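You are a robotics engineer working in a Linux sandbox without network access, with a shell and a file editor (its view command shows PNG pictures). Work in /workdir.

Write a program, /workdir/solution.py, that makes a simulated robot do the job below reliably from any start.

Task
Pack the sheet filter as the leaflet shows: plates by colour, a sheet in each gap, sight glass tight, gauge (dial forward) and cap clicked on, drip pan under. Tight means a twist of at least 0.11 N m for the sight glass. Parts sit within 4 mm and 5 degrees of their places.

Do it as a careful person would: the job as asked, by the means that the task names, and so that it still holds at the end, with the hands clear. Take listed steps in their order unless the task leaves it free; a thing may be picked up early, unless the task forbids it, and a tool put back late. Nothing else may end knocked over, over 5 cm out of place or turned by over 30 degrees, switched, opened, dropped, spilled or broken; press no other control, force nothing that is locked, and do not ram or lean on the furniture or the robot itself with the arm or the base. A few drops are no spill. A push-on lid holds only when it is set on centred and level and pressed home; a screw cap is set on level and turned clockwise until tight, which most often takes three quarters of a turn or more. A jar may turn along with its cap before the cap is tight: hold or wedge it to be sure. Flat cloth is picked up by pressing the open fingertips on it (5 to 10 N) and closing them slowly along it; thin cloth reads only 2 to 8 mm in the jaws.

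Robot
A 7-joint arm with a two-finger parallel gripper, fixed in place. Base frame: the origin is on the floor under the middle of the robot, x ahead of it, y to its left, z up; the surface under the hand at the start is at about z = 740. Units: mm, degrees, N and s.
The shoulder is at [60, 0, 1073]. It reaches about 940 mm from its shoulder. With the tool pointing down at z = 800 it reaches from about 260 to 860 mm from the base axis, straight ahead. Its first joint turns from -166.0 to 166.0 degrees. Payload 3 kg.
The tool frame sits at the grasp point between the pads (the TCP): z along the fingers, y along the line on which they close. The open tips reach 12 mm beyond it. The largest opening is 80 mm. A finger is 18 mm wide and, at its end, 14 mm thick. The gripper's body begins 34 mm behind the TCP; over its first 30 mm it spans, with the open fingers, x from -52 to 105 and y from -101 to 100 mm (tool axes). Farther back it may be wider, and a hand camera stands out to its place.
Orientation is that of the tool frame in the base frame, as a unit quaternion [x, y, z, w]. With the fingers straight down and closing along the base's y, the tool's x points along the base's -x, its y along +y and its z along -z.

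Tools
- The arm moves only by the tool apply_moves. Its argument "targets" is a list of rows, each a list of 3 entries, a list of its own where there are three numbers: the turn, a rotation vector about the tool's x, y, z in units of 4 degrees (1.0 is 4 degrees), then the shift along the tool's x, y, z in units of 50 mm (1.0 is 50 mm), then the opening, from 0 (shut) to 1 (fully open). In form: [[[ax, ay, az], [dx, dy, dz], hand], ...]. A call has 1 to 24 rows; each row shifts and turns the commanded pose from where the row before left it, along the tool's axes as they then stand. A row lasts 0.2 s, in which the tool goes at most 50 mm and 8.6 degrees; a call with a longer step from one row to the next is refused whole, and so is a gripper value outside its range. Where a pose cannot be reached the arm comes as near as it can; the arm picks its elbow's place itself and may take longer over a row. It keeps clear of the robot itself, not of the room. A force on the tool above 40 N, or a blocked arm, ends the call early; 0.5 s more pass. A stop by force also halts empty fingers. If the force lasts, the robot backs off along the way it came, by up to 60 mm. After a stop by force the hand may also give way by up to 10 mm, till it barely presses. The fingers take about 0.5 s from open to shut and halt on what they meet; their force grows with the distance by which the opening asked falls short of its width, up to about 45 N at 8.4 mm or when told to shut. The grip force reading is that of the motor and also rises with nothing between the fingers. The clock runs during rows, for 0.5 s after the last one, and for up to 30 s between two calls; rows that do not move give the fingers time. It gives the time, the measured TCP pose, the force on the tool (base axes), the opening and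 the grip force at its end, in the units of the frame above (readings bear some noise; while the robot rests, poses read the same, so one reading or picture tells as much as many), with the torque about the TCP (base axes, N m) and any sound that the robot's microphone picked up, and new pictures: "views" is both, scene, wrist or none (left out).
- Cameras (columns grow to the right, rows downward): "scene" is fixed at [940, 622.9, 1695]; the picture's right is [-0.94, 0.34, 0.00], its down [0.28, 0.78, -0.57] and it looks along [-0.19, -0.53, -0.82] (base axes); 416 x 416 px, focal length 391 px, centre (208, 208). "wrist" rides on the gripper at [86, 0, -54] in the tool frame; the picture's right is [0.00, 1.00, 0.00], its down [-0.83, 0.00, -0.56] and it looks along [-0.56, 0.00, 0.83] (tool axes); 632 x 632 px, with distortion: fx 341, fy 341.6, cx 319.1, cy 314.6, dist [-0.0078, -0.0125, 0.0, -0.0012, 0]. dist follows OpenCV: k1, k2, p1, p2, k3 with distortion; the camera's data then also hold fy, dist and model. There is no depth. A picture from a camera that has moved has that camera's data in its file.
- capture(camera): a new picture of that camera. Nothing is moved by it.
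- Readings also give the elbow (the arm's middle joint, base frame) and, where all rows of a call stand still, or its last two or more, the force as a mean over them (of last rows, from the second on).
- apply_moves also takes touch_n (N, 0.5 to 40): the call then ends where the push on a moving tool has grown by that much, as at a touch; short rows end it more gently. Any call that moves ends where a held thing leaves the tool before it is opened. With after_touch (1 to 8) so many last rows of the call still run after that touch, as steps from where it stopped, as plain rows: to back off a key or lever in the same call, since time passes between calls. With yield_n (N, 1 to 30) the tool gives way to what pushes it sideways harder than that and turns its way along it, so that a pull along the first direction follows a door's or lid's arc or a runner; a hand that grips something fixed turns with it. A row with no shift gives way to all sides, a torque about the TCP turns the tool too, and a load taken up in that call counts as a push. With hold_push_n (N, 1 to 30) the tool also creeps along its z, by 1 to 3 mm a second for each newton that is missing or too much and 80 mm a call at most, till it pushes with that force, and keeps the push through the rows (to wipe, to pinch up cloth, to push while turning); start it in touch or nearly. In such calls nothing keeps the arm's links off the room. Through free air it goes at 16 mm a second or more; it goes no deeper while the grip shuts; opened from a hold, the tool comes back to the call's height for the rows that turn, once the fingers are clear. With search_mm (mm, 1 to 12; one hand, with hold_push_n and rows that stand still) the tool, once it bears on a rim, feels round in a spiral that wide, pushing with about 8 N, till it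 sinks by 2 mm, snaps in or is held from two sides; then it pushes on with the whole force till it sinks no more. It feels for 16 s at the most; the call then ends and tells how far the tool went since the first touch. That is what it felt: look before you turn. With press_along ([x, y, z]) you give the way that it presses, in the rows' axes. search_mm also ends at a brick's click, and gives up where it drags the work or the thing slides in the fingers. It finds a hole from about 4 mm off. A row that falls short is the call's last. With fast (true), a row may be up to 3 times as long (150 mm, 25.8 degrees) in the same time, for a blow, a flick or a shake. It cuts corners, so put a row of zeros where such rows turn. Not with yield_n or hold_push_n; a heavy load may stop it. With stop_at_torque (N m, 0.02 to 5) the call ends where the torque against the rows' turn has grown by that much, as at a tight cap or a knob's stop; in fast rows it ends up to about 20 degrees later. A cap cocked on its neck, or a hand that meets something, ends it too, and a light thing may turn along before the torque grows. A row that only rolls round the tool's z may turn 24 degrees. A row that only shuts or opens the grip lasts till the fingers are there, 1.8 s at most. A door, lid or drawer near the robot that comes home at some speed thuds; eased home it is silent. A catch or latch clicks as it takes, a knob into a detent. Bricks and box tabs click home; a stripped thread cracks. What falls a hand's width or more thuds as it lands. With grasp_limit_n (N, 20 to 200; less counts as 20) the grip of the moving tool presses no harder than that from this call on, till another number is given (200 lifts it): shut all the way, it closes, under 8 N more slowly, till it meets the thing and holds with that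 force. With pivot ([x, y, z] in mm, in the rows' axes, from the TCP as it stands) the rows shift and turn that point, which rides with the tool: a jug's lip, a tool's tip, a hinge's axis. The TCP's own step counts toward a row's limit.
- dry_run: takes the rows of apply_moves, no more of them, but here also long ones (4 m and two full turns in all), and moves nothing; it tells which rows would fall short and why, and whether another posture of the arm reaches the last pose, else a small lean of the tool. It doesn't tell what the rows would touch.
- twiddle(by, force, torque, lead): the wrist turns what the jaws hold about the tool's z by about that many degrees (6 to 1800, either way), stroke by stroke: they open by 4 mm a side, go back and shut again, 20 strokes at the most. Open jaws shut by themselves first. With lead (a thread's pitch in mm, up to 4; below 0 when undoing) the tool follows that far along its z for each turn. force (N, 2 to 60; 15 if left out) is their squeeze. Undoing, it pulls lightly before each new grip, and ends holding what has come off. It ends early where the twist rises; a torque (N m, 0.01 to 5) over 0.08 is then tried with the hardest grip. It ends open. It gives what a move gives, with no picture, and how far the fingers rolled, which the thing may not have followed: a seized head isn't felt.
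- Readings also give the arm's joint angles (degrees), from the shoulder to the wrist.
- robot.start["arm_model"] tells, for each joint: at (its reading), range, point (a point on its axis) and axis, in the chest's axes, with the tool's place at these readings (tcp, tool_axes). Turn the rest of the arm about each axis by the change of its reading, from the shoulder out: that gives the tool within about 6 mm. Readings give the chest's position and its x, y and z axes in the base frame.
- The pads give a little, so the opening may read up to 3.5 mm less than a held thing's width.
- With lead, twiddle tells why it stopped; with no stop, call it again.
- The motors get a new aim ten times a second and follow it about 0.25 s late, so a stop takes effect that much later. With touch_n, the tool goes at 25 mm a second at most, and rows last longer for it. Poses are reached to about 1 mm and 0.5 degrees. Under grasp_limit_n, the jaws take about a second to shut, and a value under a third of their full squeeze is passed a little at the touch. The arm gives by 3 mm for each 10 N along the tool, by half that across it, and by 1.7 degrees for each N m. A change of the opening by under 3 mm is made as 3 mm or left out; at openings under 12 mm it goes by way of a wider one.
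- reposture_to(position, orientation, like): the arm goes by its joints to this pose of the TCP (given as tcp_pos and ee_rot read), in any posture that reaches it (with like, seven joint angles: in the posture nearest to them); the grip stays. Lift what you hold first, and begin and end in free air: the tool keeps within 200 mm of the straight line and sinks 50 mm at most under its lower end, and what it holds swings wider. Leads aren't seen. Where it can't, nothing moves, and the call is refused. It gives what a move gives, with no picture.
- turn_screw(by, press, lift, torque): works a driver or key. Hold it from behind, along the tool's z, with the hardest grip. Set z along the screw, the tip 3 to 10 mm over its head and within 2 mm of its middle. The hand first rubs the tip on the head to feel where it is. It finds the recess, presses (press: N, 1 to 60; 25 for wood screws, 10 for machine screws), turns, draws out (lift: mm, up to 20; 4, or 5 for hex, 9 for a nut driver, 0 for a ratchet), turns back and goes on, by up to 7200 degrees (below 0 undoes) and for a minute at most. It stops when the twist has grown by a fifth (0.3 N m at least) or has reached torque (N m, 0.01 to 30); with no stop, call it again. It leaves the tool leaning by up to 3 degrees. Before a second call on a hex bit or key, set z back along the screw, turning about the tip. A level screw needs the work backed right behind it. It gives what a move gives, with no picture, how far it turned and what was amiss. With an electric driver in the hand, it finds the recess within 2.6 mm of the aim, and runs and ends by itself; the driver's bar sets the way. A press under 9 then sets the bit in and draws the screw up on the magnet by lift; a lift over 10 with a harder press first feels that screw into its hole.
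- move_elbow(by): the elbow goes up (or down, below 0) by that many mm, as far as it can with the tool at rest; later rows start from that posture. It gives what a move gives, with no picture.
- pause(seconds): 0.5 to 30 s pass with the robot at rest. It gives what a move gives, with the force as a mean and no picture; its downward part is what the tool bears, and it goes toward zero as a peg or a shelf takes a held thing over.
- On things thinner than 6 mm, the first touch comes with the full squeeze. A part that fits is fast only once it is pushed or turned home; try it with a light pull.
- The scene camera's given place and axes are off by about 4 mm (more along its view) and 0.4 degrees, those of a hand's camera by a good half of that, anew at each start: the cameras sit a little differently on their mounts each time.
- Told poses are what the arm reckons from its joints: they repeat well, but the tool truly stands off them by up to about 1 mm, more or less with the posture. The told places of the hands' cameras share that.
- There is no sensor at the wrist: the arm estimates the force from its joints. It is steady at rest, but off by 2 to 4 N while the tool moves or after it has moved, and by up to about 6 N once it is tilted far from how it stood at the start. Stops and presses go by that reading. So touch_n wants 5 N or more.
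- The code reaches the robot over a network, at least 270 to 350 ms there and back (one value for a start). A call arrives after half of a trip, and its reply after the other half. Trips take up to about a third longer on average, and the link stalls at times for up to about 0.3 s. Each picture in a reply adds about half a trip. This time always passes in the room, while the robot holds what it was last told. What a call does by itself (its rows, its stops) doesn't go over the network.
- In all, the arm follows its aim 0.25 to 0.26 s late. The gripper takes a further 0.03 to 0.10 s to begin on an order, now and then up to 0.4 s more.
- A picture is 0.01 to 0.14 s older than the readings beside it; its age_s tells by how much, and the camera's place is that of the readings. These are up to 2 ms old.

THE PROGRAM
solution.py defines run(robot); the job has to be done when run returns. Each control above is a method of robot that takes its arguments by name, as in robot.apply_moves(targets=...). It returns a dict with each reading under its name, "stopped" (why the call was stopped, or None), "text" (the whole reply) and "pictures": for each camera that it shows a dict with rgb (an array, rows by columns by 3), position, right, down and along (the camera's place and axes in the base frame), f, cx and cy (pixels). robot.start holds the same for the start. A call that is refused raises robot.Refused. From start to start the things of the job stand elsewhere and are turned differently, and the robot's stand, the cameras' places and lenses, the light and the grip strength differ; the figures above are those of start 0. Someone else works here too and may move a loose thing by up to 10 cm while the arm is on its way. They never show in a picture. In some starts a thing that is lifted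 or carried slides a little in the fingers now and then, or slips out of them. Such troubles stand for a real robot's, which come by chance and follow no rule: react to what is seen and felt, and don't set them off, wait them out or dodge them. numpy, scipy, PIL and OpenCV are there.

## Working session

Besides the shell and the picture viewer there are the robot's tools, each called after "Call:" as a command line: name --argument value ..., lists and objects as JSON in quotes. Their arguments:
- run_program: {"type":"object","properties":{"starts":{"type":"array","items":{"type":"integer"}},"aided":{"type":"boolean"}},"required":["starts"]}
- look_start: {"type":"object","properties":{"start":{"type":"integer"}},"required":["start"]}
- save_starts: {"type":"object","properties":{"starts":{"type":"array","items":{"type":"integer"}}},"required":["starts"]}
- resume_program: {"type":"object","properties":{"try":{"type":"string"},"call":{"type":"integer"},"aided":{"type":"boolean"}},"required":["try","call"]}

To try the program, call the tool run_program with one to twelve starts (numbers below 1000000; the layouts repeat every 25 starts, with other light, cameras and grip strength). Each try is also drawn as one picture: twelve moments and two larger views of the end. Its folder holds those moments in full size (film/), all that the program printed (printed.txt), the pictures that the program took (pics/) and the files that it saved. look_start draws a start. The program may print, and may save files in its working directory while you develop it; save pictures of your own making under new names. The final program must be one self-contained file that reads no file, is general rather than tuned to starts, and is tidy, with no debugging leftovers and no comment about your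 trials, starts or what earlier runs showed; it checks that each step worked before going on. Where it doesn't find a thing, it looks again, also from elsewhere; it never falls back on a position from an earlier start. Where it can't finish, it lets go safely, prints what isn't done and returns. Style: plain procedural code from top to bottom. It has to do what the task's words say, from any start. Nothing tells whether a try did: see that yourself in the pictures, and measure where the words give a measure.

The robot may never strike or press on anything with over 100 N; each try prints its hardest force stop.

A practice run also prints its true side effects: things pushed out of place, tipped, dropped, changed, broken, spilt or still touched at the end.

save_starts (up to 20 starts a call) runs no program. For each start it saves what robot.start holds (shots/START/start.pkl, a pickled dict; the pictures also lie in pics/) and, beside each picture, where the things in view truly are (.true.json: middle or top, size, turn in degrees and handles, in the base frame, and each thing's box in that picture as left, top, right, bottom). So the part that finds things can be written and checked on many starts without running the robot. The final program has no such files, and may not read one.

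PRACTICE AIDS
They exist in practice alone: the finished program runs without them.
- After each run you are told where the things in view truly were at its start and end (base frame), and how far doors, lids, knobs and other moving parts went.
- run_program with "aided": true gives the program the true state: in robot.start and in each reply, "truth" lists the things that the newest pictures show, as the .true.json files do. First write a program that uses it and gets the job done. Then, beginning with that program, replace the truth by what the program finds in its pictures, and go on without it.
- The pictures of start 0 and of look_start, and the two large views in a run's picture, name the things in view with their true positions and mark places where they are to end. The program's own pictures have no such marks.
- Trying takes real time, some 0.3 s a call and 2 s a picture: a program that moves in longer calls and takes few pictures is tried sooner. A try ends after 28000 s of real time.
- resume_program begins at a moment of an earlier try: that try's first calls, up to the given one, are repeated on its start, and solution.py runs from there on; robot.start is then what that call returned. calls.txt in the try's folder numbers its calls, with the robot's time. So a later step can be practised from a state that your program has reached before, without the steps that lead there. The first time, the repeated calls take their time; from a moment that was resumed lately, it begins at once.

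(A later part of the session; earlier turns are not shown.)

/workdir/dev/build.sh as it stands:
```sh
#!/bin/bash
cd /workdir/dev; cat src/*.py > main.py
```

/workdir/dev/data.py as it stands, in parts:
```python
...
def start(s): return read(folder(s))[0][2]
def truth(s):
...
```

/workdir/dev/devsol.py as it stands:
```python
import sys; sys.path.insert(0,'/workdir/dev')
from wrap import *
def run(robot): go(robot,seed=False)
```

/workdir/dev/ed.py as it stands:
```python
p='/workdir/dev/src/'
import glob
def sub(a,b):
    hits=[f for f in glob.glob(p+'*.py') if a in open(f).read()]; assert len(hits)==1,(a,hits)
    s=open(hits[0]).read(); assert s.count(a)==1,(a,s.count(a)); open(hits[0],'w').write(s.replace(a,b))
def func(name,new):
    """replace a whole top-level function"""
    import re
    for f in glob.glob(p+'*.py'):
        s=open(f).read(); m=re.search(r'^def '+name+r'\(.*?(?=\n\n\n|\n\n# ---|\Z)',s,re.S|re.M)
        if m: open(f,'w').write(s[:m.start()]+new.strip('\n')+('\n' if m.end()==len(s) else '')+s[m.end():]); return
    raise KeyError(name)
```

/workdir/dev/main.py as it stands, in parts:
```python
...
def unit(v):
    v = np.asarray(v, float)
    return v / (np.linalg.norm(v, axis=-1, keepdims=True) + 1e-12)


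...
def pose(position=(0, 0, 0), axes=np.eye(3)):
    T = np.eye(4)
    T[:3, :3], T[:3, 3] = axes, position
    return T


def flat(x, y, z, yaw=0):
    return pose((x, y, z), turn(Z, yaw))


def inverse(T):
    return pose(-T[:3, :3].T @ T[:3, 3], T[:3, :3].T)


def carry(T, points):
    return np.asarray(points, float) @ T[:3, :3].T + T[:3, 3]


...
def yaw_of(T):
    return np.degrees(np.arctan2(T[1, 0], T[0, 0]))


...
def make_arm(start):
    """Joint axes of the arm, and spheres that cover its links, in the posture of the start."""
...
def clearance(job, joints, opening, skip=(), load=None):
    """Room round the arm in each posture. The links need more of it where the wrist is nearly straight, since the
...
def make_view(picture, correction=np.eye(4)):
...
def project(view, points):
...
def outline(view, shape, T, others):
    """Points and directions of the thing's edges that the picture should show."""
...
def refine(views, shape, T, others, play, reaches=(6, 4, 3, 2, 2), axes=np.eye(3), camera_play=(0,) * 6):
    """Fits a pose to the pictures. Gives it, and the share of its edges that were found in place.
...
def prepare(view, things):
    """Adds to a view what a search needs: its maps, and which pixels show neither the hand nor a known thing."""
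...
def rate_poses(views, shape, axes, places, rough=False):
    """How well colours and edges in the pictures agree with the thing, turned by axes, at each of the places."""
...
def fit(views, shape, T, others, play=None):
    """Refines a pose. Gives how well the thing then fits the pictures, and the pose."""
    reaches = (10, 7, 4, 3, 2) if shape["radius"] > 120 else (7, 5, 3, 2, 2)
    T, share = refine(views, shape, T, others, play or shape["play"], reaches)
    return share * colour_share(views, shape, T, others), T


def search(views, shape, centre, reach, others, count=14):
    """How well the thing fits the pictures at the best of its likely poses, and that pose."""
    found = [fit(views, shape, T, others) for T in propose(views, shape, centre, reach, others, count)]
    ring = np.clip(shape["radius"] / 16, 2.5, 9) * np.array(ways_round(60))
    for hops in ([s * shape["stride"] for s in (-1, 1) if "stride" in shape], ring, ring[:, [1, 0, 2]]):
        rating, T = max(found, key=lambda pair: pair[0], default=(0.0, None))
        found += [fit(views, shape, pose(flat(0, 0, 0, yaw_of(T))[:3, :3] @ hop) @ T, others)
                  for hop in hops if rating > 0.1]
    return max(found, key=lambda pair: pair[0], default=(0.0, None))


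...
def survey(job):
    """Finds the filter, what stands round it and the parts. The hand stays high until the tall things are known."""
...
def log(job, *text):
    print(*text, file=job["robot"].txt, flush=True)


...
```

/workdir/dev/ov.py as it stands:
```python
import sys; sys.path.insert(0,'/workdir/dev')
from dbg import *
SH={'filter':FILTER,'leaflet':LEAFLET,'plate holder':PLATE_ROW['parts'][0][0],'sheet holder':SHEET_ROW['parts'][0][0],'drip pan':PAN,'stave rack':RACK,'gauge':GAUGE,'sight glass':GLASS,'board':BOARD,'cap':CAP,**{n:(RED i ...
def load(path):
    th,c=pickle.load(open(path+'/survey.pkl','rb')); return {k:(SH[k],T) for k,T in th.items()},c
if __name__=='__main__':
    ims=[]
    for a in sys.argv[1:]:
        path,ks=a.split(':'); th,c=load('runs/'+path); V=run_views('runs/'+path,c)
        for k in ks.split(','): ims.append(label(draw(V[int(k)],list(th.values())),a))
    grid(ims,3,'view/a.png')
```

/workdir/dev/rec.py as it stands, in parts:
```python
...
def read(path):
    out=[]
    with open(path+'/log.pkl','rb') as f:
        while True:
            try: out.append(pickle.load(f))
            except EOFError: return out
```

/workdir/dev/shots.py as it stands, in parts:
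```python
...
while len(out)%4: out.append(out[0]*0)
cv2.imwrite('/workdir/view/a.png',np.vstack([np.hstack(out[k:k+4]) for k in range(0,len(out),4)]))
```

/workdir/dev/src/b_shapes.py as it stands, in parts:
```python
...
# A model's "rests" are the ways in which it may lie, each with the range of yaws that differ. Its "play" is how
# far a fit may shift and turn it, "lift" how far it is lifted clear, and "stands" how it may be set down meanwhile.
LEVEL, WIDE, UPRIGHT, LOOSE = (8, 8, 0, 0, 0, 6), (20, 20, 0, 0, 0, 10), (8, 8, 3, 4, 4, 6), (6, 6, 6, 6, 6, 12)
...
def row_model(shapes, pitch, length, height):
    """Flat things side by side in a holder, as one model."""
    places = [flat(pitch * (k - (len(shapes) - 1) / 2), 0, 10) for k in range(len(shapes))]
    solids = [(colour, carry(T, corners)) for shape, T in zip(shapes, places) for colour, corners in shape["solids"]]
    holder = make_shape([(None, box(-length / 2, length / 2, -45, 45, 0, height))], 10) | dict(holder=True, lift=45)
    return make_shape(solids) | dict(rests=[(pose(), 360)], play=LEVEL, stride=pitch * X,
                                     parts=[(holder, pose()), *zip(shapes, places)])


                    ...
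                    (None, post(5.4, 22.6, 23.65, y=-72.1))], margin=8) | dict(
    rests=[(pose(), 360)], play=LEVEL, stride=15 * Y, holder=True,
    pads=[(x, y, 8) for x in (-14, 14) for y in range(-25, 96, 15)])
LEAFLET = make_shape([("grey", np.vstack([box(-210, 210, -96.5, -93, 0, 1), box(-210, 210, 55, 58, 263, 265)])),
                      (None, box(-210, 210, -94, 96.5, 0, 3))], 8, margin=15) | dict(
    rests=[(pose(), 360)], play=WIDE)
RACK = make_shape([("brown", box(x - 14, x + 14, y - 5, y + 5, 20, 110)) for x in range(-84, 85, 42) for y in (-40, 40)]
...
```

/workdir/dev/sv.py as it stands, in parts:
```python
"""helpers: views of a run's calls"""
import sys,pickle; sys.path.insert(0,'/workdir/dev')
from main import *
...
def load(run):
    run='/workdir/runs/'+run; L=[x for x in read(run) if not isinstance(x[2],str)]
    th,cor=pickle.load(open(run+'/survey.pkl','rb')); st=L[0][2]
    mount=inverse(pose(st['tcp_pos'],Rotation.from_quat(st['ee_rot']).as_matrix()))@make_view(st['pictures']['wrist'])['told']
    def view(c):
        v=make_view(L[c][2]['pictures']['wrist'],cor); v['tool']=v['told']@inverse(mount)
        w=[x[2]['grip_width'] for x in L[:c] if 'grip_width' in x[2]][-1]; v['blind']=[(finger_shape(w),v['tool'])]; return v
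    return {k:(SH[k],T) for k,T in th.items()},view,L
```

View /workdir/runs/030_start54/film.png

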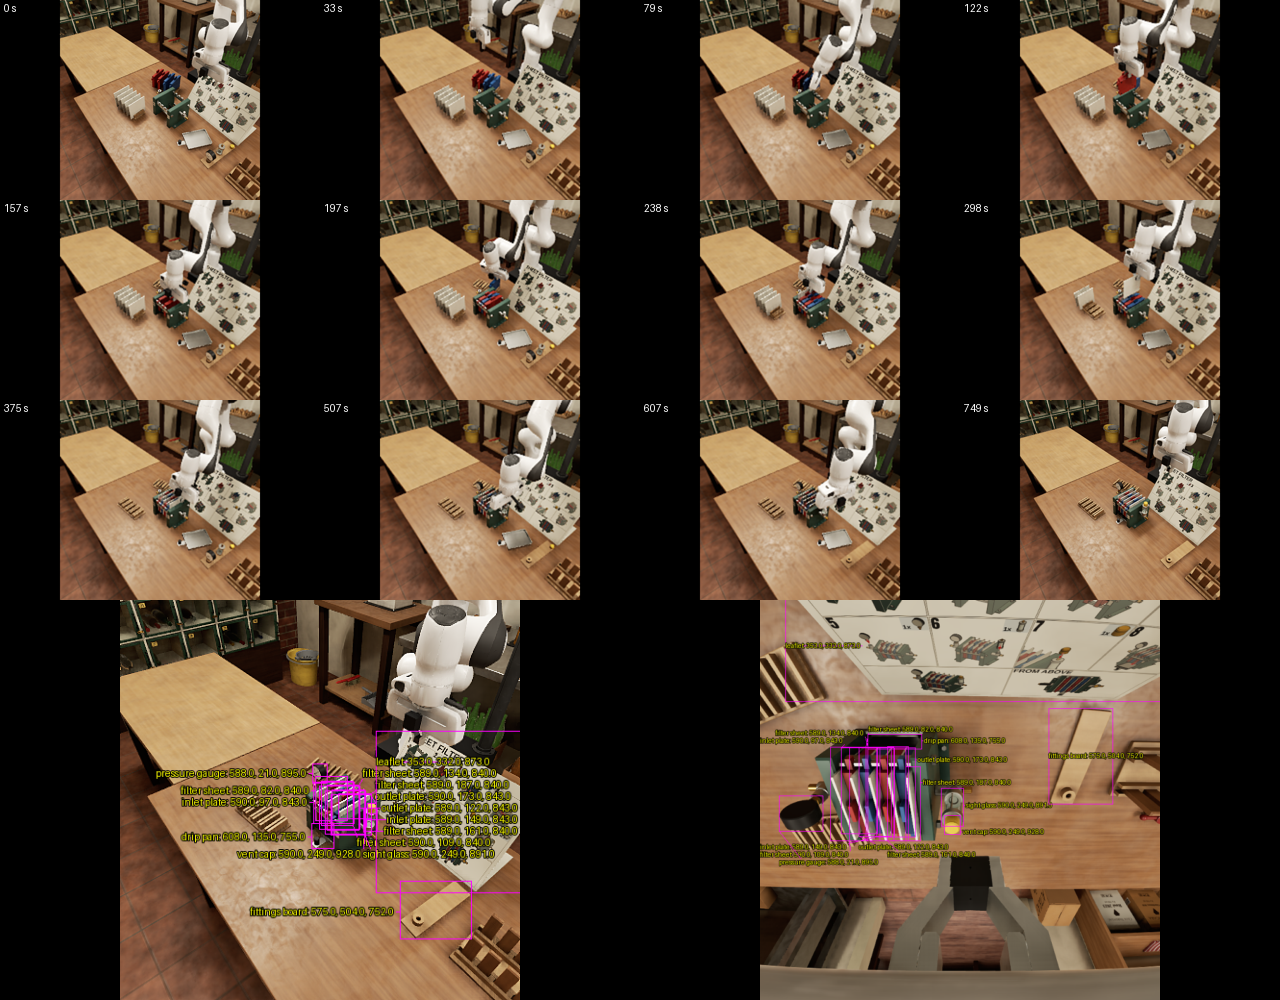

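```bash
cd /workdir; ls runs/030_start54/pics | head -20
```

```text
000_scene.json
000_scene.png
000_wrist.json
000_wrist.png
002_wrist.json
002_wrist.png
004_wrist.json
004_wrist.png
007_wrist.json
007_wrist.png
010_wrist.json
010_wrist.png
012_wrist.json
012_wrist.png
015_wrist.json
015_wrist.png
018_wrist.json
018_wrist.png
020_wrist.json
020_wrist.png
```

```bash
cd /workdir/dev; cat sv.py; cat > /tmp/leaf.py <<'EOF'
import sys; sys.path.insert(0,'/workdir/dev')
from ov import *
import glob,json
from PIL import Image
best={}
for run in sorted(glob.glob('/workdir/runs/02[4-9]_start*')):
    s=int(run.split('start')[1])%25
    try: th,corr=pickle.load(open(run+'/survey.pkl','rb'))
    except Exception: continue
    if 'leaflet' not in th: continue
    T=th['leaflet']; u,v=np.meshgrid(np.linspace(-210,210,840),np.linspace(1,0,610))
    P=carry(T,np.stack([u,-96.5+v*151.5,v*264],-1).reshape(-1,3)); n=T[:3,:3]@unit((0,-264,151.5))
    for f in sorted(glob.glob(run+'/pics/*_wrist.json')):
        d=json.load(open(f)); d['rgb']=np.zeros((632,632,3),np.uint8)+9
        view=make_view(d,corr); some=P[::997]; pix=project(view,some); eye=view['eye']
        ok=((pix>0)&(pix<632)).all(1)&(carry(inverse(eye),some)[:,2]>50)&(pix[:,1]<470)
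        dist=np.linalg.norm(eye[:3,3]-some,axis=1); cos=(unit(eye[:3,3]-some)@n)
        score=(ok*np.clip(cos,0,1)/dist).mean()*ok.mean()**2
        if score>best.get(s,(0,))[0]: best[s]=(score,f,view,P)
out={}
for s,(score,f,view,P) in best.items():
    im=np.array(Image.open(f.replace('.json','.png')).convert('RGB'))
    out[s]=cv2.remap(im,project(view,P).reshape(610,840,2).astype(np.float32),None,cv2.INTER_CUBIC)
pickle.dump(out,open('/tmp/leaf.pkl','wb')); print(sorted(out))
tiles=[cv2.putText(cv2.resize(out[s],(336,244),interpolation=cv2.INTER_AREA),str(s),(5,25),0,0.9,(255,0,255),2) if s in out else np.zeros((244,336,3),np.uint8) for s in range(25)]
Image.fromarray(np.vstack([np.hstack(tiles[k:k+5]) for k in range(0,25,5)])).save('/workdir/view/a.png')
EOF
timeout 550 python3 /tmp/leaf.py
```

```text
"""helpers: views of a run's calls"""
import sys,pickle; sys.path.insert(0,'/workdir/dev')
from main import *
import main as M
from rec import read
from ov import SH
np.set_printoptions(suppress=True,precision=2,linewidth=200)
def load(run):
    run='/workdir/runs/'+run; L=[x for x in read(run) if not isinstance(x[2],str)]
    th,cor=pickle.load(open(run+'/survey.pkl','rb')); st=L[0][2]
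    mount=inverse(pose(st['tcp_pos'],Rotation.from_quat(st['ee_rot']).as_matrix()))@make_view(st['pictures']['wrist'])['told']
    def view(c):
        v=make_view(L[c][2]['pictures']['wrist'],cor); v['tool']=v['told']@inverse(mount)
        w=[x[2]['grip_width'] for x in L[:c] if 'grip_width' in x[2]][-1]; v['blind']=[(finger_shape(w),v['tool'])]; return v
    return {k:(SH[k],T) for k,T in th.items()},view,L
[0, 1, 2, 3, 4, 5, 6, 7, 8, 9, 10, 11, 12, 13, 14, 15, 16, 17, 18, 19, 20, 21, 22, 23, 24]
```

View /workdir/view/a.png

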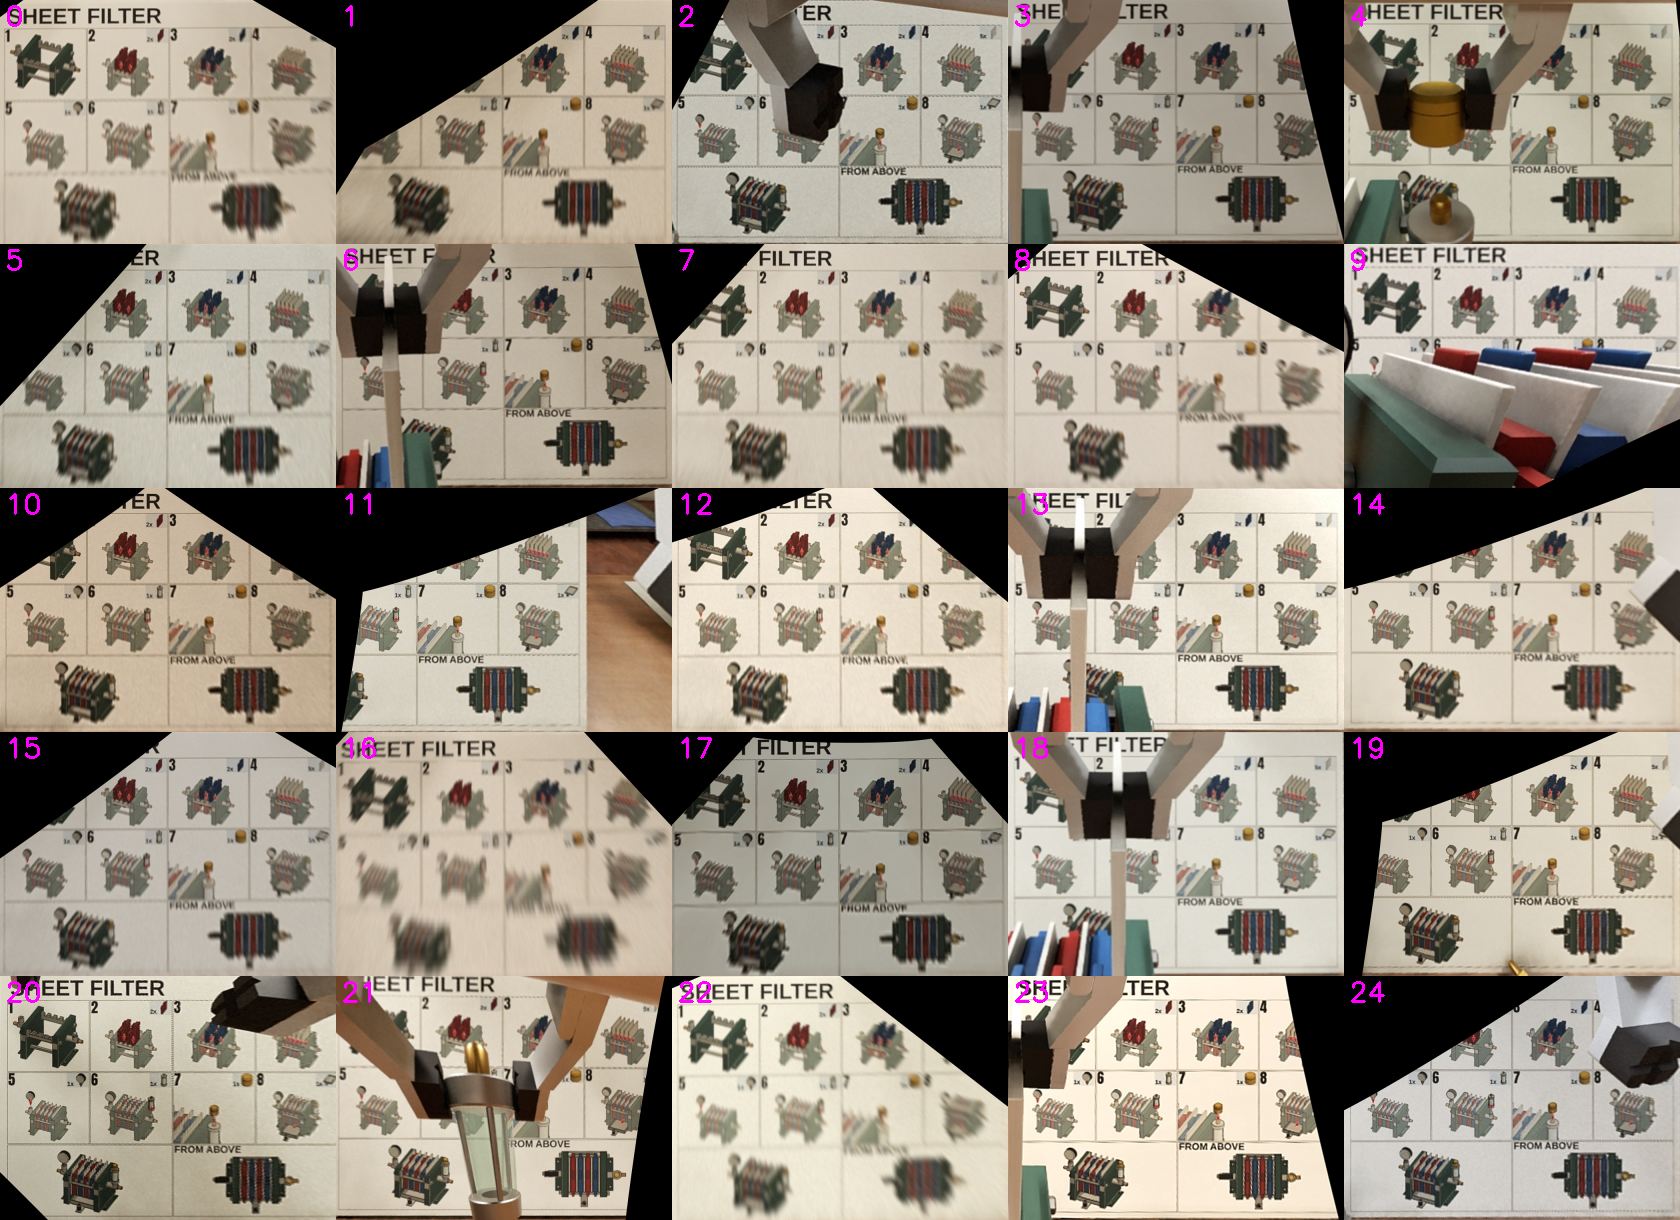

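```bash
cd /workdir/dev; grep -n "def truth" -A12 *.py | head -30; cat > leaferr.py <<'EOF'
from ov import *
import glob,re
res={}
for run in sorted(glob.glob('/workdir/runs/02[4-9]_start*')+glob.glob('/workdir/runs/0[3-9]*_start*')):
    s=int(run.split('start')[1])%25
    try: th,corr=pickle.load(open(run+'/survey.pkl','rb'))
    except Exception: continue
    txt=open(run+'/log.txt').read(); r=re.findall(r'^leaflet ([\d.]+)',txt,re.M); k=re.findall(r'^stave rack ([\d.]+)',txt,re.M)
    if not r: continue
    tr=truth(s); out=run[14:17]+' '+'/'.join(r)
    if 'leaflet' in th:
        L=inverse(th['filter'])@th['leaflet']; out+=f" ({L[0,3]:.0f},{L[1,3]:.0f},{yaw_of(L):.0f})"
    else: out+=' none'
    res.setdefault(s,[]).append(out)
    if len(res[s])==1:
        for t in tr.get('leaflet',[]): res[s].insert(0,'TRUE '+str(carry(inverse(th['filter']),t['centre']).round()[:2]))
for s in sorted(res): print(s,' | '.join(res[s]))
EOF
python3 leaferr.py
```

```text
data.py:7:def truth(s):
data.py-8-    tr={}
data.py-9-    for c in ('scene','wrist'):
data.py-10-        L={}
data.py-11-        for t in json.load(open(f'/workdir/shots/{s}/pics/000_{c}.true.json'))['things']: L.setdefault(t['name'],[]).append(t)
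data.py-12-        for k,v in L.items():
data.py-13-            if len(v)>len(tr.get(k,[])): tr[k]=v
data.py-14-    return tr
0 TRUE [236. 239.] | 028 0.61 (238,239,2)
1 TRUE [166. 212.] | 028 0.57 (167,212,4)
2 026 0.75 (237,243,0) | 029 0.78 (237,243,0)
3 027 0.47 (249,229,1)
4 025 0.57 (199,236,-1)
5 025 0.63 (137,218,5)
6 025 0.60 (190,215,-6)
7 024 0.55 (154,223,6) | 028 0.55 (154,223,6)
8 TRUE [267. 237.] | 025 0.59 (269,238,-1) | 026 0.45 (268,238,-1)
9 026 0.79 (160,241,-1)
10 TRUE [191. 220.] | 026 0.61 (192,220,5)
11 TRUE [166. 205.] | 029 0.34 (276,209,1)
12 TRUE [211. 215.] | 026 0.66 (211,213,2) | 027 0.48 (210,215,2)
13 TRUE [145. 244.] | 026 0.64 (145,244,1)
14 028 0.57 (291,212,6) | 029 0.54 (291,212,6)
15 TRUE [195. 233.] | 026 0.55 (196,233,2)
16 TRUE [262. 211.] | 027 0.56 (262,211,0)
17 TRUE [211. 238.] | 027 0.53 (212,239,0)
18 TRUE [125. 225.] | 027 0.54 (126,224,-0)
19 TRUE [259. 189.] | 024 0.50 (260,188,-1) | 028 0.57 (260,188,-1)
20 027 0.78 (168,246,-0) | 028 0.74 (168,245,-0) | 029 0.75 (168,245,-0)
21 027 0.54 (249,245,0)
22 024 0.51 (228,229,-1) | 027 0.57 (227,229,-1)
23 024 0.69 (252,232,1) | 028 0.75 (252,232,1)
24 028 0.50 (275,197,-1)
```

```bash
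cd /workdir/dev; cat st.py; grep -n "capture\|^leaflet\|^filter" ../runs/029_start36/log.txt | head -16; cat > /tmp/q.py <<'EOF'
import sys; sys.path.insert(0,'/workdir/dev')
from sv import *
from PIL import Image
th,view,L=load('029_start36')
caps=[i for i,x in enumerate(L) if x[0]=='capture'][:10]; print(caps)
views=[view(c) for c in caps]
F=th['filter'][1]; true=F@flat(167,205,0,1)
for vs in (views[3:10],):
  for T in (true,th['leaflet'][1]):
    r,T2=fit(vs,LEAFLET,T,[th['filter']]); print(r,(inverse(F)@T2)[:3,3],refine(vs,LEAFLET,T2,[th['filter']],LEAFLET['play'])[1],rate_poses([prepare(v,[th['filter']]) or v for v in vs],LEAFLET,T2[:3,:3],T2[None,:3,3]))
ims=[]
for v in views:
    im=np.clip(v['image'],0,255).astype(np.uint8).copy()
    for T,c in ((true,(0,255,0)),(th['leaflet'][1],(255,0,255))):
        p,_=outline(v,LEAFLET,T,[])
        for x,y in project(v,p).reshape(-1,2): cv2.circle(im,(int(x),int(y)),2,c,-1)
    ims.append(cv2.resize(im,(316,316)))
Image.fromarray(np.vstack([np.hstack(ims[:5]),np.hstack(ims[5:10])])).save('/workdir/view/a.png')
EOF
python3 /tmp/q.py
```

```text
"""first searches of the small things, replayed on recorded surveys"""
import glob,re,os,time
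os.environ['OMP_NUM_THREADS']='1'
from sv import *
from ov import truth
from multiprocessing import Pool
cv2.setNumThreads(1)
def one(run):
    t0=time.time()
    th,view,L=load(run); caps=[]; a=b=None
    for l in open(f'/workdir/runs/{run}/log.txt'):
        m=re.match(r'\s+\[(\d+)\] capture',l)
        if m: caps.append(int(m[1]))
        if l.startswith('leaflet') and a is None: a=caps[-3:]
        if l.startswith('gauge') and b is None: b=caps[-3:]; break
    V=[view(c) for c in a+b]; s=int(run.split('start')[1]); tr=truth(s%25)
    known={n:t for n,t in th.items() if n not in('gauge','sight glass','board','cap')}
    c=(th['filter'][1]@flat(320,0,0))[:3,3]; out=f'{s%25:2d} {run[4:]:8s}'
    for n,S,k in (('gauge',GAUGE,'pressure gauge'),('sight glass',GLASS,'sight glass'),('board',BOARD,'fittings board'),('cap',CAP,'vent cap')):
        r,T=search(V,S,c,230,list(known.values()))
        ref=np.array(tr[k][0]['centre']) if k in tr else carry(th[n][1],S['middle']) if n in th else np.zeros(3)
        e=np.linalg.norm((carry(T,S['middle'])-ref)[:2]) if T is not None else 999
        out+=f' {n[-5:]} {r:.2f}'+(f' !{e:.0f}' if e>9 else '')
        if n in th and not (run=='028_start70' and n=='gauge'): known[n]=th[n]
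    return out+f' {time.time()-t0:.0f}s'
if __name__=='__main__':
    runs=sorted([os.path.basename(os.path.dirname(f)) for p in sys.argv[1].split(',') for f in glob.glob(f'/workdir/runs/{p}*/survey.pkl')],key=lambda r:int(r.split('start')[1])%25)
    with Pool(2) as P:
        for l in P.imap(one,runs): print(l,flush=True)
2:  [2] capture wrist
4:  [4] capture wrist
6:  [6] capture wrist
8:  [8] capture wrist
10:  [10] capture wrist
12:  [12] capture wrist
13:filter 0.51 [ 617.  -355.2  740. ] yaw 45.0 tilt 0.0
16:  [14] capture wrist
18:  [16] capture wrist
20:  [18] capture wrist
22:  [20] capture wrist
23:leaflet 0.34 [276.  208.3   0. ] yaw 1.0 tilt 0.0
29:  [22] capture wrist
31:  [24] capture wrist
33:  [26] capture wrist
34:filter 0.48 [ 617.3 -355.4  740. ] yaw 45.0 tilt 0.0
[2, 4, 6, 8, 10, 12, 14, 16, 18, 20]
0.5375559582101918 [167.1  205.24   0.  ] 0.6864699495384486 [0.41]
0.32599500650901964 [275.96 208.75   0.  ] 0.43015892612123424 [0.27]
```

View /workdir/view/a.png

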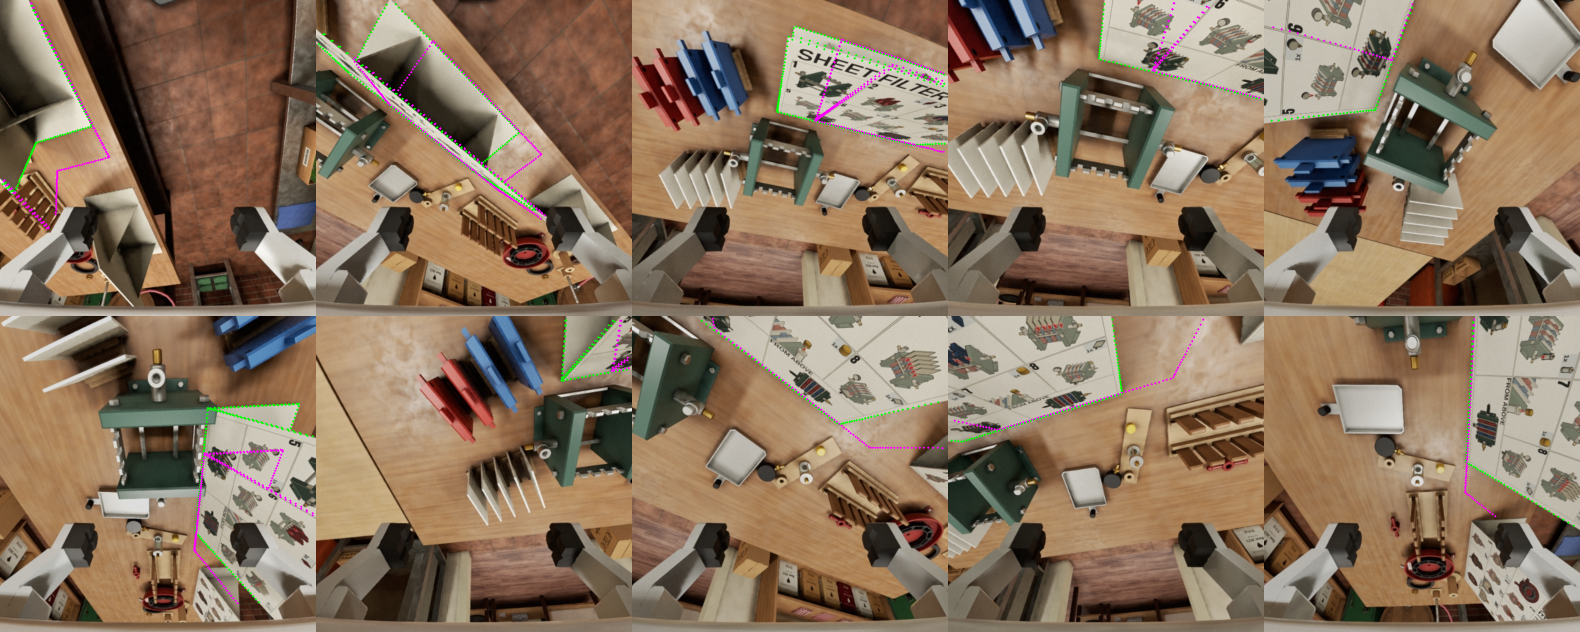

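```bash
cd /workdir/dev; cat > /tmp/e5.py <<'EOF'
import sys; sys.path.insert(0,'/workdir/dev')
from ed import *
sub('play=LEVEL, stride=pitch * X,','play=LEVEL, hops=np.outer((-1, 1), pitch * X),')
sub('play=LEVEL, stride=15 * Y, holder=True,','play=LEVEL, hops=np.outer((-15, 15), Y), holder=True,')
sub('''8, margin=15) | dict(
    rests=[(pose(), 360)], play=WIDE)''','''8, margin=15) | dict(
    rests=[(pose(), 360)], play=WIDE, hops=np.outer(range(-210, 211, 21), X))''')
sub('for hops in ([s * shape["stride"] for s in (-1, 1) if "stride" in shape], ring, ring[:, [1, 0, 2]]):','for hops in (shape.get("hops", []), ring, ring[:, [1, 0, 2]]):')
sub('''# far a fit may shift and turn it, "lift" how far it is lifted clear, and "stands" how it may be set down meanwhile.''',
'''# far a fit may shift and turn it, and "hops" are shifts by which a fit may be mistaken. "lift" is how far the thing
# is lifted clear, "stands" how it may be set down meanwhile, and "pads" where the fingers may press on it.''')
EOF
python3 /tmp/e5.py; ./build.sh; cat > lf.py <<'EOF'
import glob,re,os,time
os.environ['OMP_NUM_THREADS']='1'
from sv import *
from multiprocessing import Pool
cv2.setNumThreads(1)
def one(run):
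    t0=time.time(); th,view,L=load(run); caps=[]
    for l in open(f'/workdir/runs/{run}/log.txt'):
        m=re.match(r'\s+\[(\d+)\] capture',l)
        if m: caps.append(int(m[1]))
        if l.startswith('leaflet'): break
    else: return run+' seeded'
    V=[view(c) for c in caps]; F=th['filter'][1]; s=int(run.split('start')[1])
    def w(T): return 'none' if T is None else (lambda L:f"({L[0,3]:.0f},{L[1,3]:.0f},{yaw_of(L):.0f})")(inverse(F)@T)
    r,T=search(V[-7:],LEAFLET,F[:3,3],550,[th['filter']])
    known=[t for n,t in th.items() if n not in('gauge','sight glass','board','cap','leaflet')]+[(LEAFLET,T)]
    r2,T2=search(V,LEAFLET,F[:3,3],900,known)
    return f'{s%25:2d} {r:.2f} {w(T)} second {r2:.2f} {w(T2)} {time.time()-t0:.0f}s'
if __name__=='__main__':
    runs={int(f.split('start')[1].split('/')[0])%25:os.path.basename(os.path.dirname(f)) for p in sys.argv[1].split(',') for f in sorted(glob.glob(f'/workdir/runs/{p}*/survey.pkl'))}
    with Pool(2) as P:
        for l in P.imap(one,[runs[k] for k in sorted(runs)]): print(l,flush=True)
EOF
timeout 570 python3 lf.py 025,026,027,028,029
```

```text
 0 0.64 (238,239,2) second 0.41 (658,243,0) 20s
 1 0.56 (166,212,4) second 0.24 (378,217,2) 21s
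 2 0.78 (237,243,0) second 0.25 (548,144,95) 22s
 3 0.46 (249,229,1) second 0.19 (506,163,9) 21s
 4 0.54 (199,236,-1) second 0.20 (452,157,-94) 22s
 5 0.65 (137,218,5) second 0.47 (832,242,0) 22s
 6 0.60 (190,215,-6) second 0.17 (497,174,20) 22s
 7 0.57 (154,223,6) second 0.26 (409,260,180) 23s
 8 0.47 (268,238,-1) second 0.18 (456,52,-99) 22s
 9 0.78 (160,241,-1) second 0.24 (553,144,92) 24s
10 0.62 (192,220,5) second 0.32 (602,240,2) 23s
11 0.54 (167,205,1) second 0.35 (166,260,-180) 24s
12 0.53 (211,215,2) second 0.39 (829,261,-180) 22s
13 0.61 (145,244,1) second 0.20 (441,144,-97) 22s
14 0.52 (291,212,6) second 0.40 (831,242,0) 22s
15 0.54 (196,233,2) second 0.19 (450,191,-100) 23s
16 0.55 (263,211,0) second 0.17 (570,162,-2) 22s
17 0.55 (212,239,0) second 0.19 (557,205,11) 22s
18 0.57 (125,224,0) second 0.40 (832,242,0) 24s
19 0.55 (260,188,-1) second 0.22 (654,186,19) 25s
20 0.77 (168,245,-0) second 0.19 (533,143,91) 28s
21 0.53 (249,245,0) second 0.10 (235,32,-18) 21s
22 0.55 (227,229,-1) second 0.35 (830,261,-180) 25s
23 0.74 (252,232,1) second 0.22 (535,156,101) 27s
24 0.52 (275,197,-1) second 0.72 (737,244,0) 25s
```

```bash
cd /workdir/dev; cat > /tmp/q.py <<'EOF'
import sys; sys.path.insert(0,'/workdir/dev')
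from ov import *
import glob,re
sec={0:(658,243),5:(832,242),10:(602,240),12:(830,242),14:(831,242),18:(832,242),22:(830,242),24:(737,244),11:(640,243),19:(700,243)}
for run in sorted(glob.glob('/workdir/runs/02[4-9]_start*')):
    s=int(run.split('start')[1])%25
    if s not in sec or not glob.glob(run+'/survey.pkl'): continue
    th,_=pickle.load(open(run+'/survey.pkl','rb')); arm=make_arm(start(s))
    q=np.array([eval(m) for m in re.findall(r' q (\[.*?\])',open(run+'/log.txt').read())],float)
    Q=np.vstack([np.linspace(a,b,8) for a,b in zip(q,q[1:])])
    job=dict(arm=arm,things={'l':(LEAFLET,th['filter']@flat(*sec[s],0))},floor=0)
    c=clearance(job,Q,80); print(s,run[14:],c.min().round(),c.argmin()//8, carry(inverse(th['filter']),arm['point'][0]).round())
EOF
python3 /tmp/q.py
```

```text
0 024_start0 41.0 104 [-85. 628. 333.]
14 024_start14 41.0 138 [-143.  545.  333.]
19 024_start19 45.0 0 [-135.  628.  333.]
22 024_start22 45.0 0 [-42. 645. 333.]
5 025_start30 45.0 0 [-143.  546.  333.]
12 026_start37 45.0 0 [  7. 597. 333.]
10 026_start60 45.0 0 [-136.  528.  333.]
18 027_start43 45.0 0 [-43. 547. 333.]
22 027_start47 45.0 0 [-43. 646. 333.]
12 027_start62 45.0 0 [  7. 595. 333.]
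14 028_start39 39.0 166 [-143.  545.  333.]
19 028_start44 45.0 0 [-135.  628.  333.]
24 028_start49 45.0 0 [-235.  478.  333.]
0 028_start50 43.0 200 [-86. 628. 333.]
11 029_start36 23.0 178 [-143.  645.  333.]
14 029_start64 41.0 185 [-142.  545.  333.]
```

```bash
cd /workdir; cp dev/devsol.py solution.py
```

```text
(no output)
```

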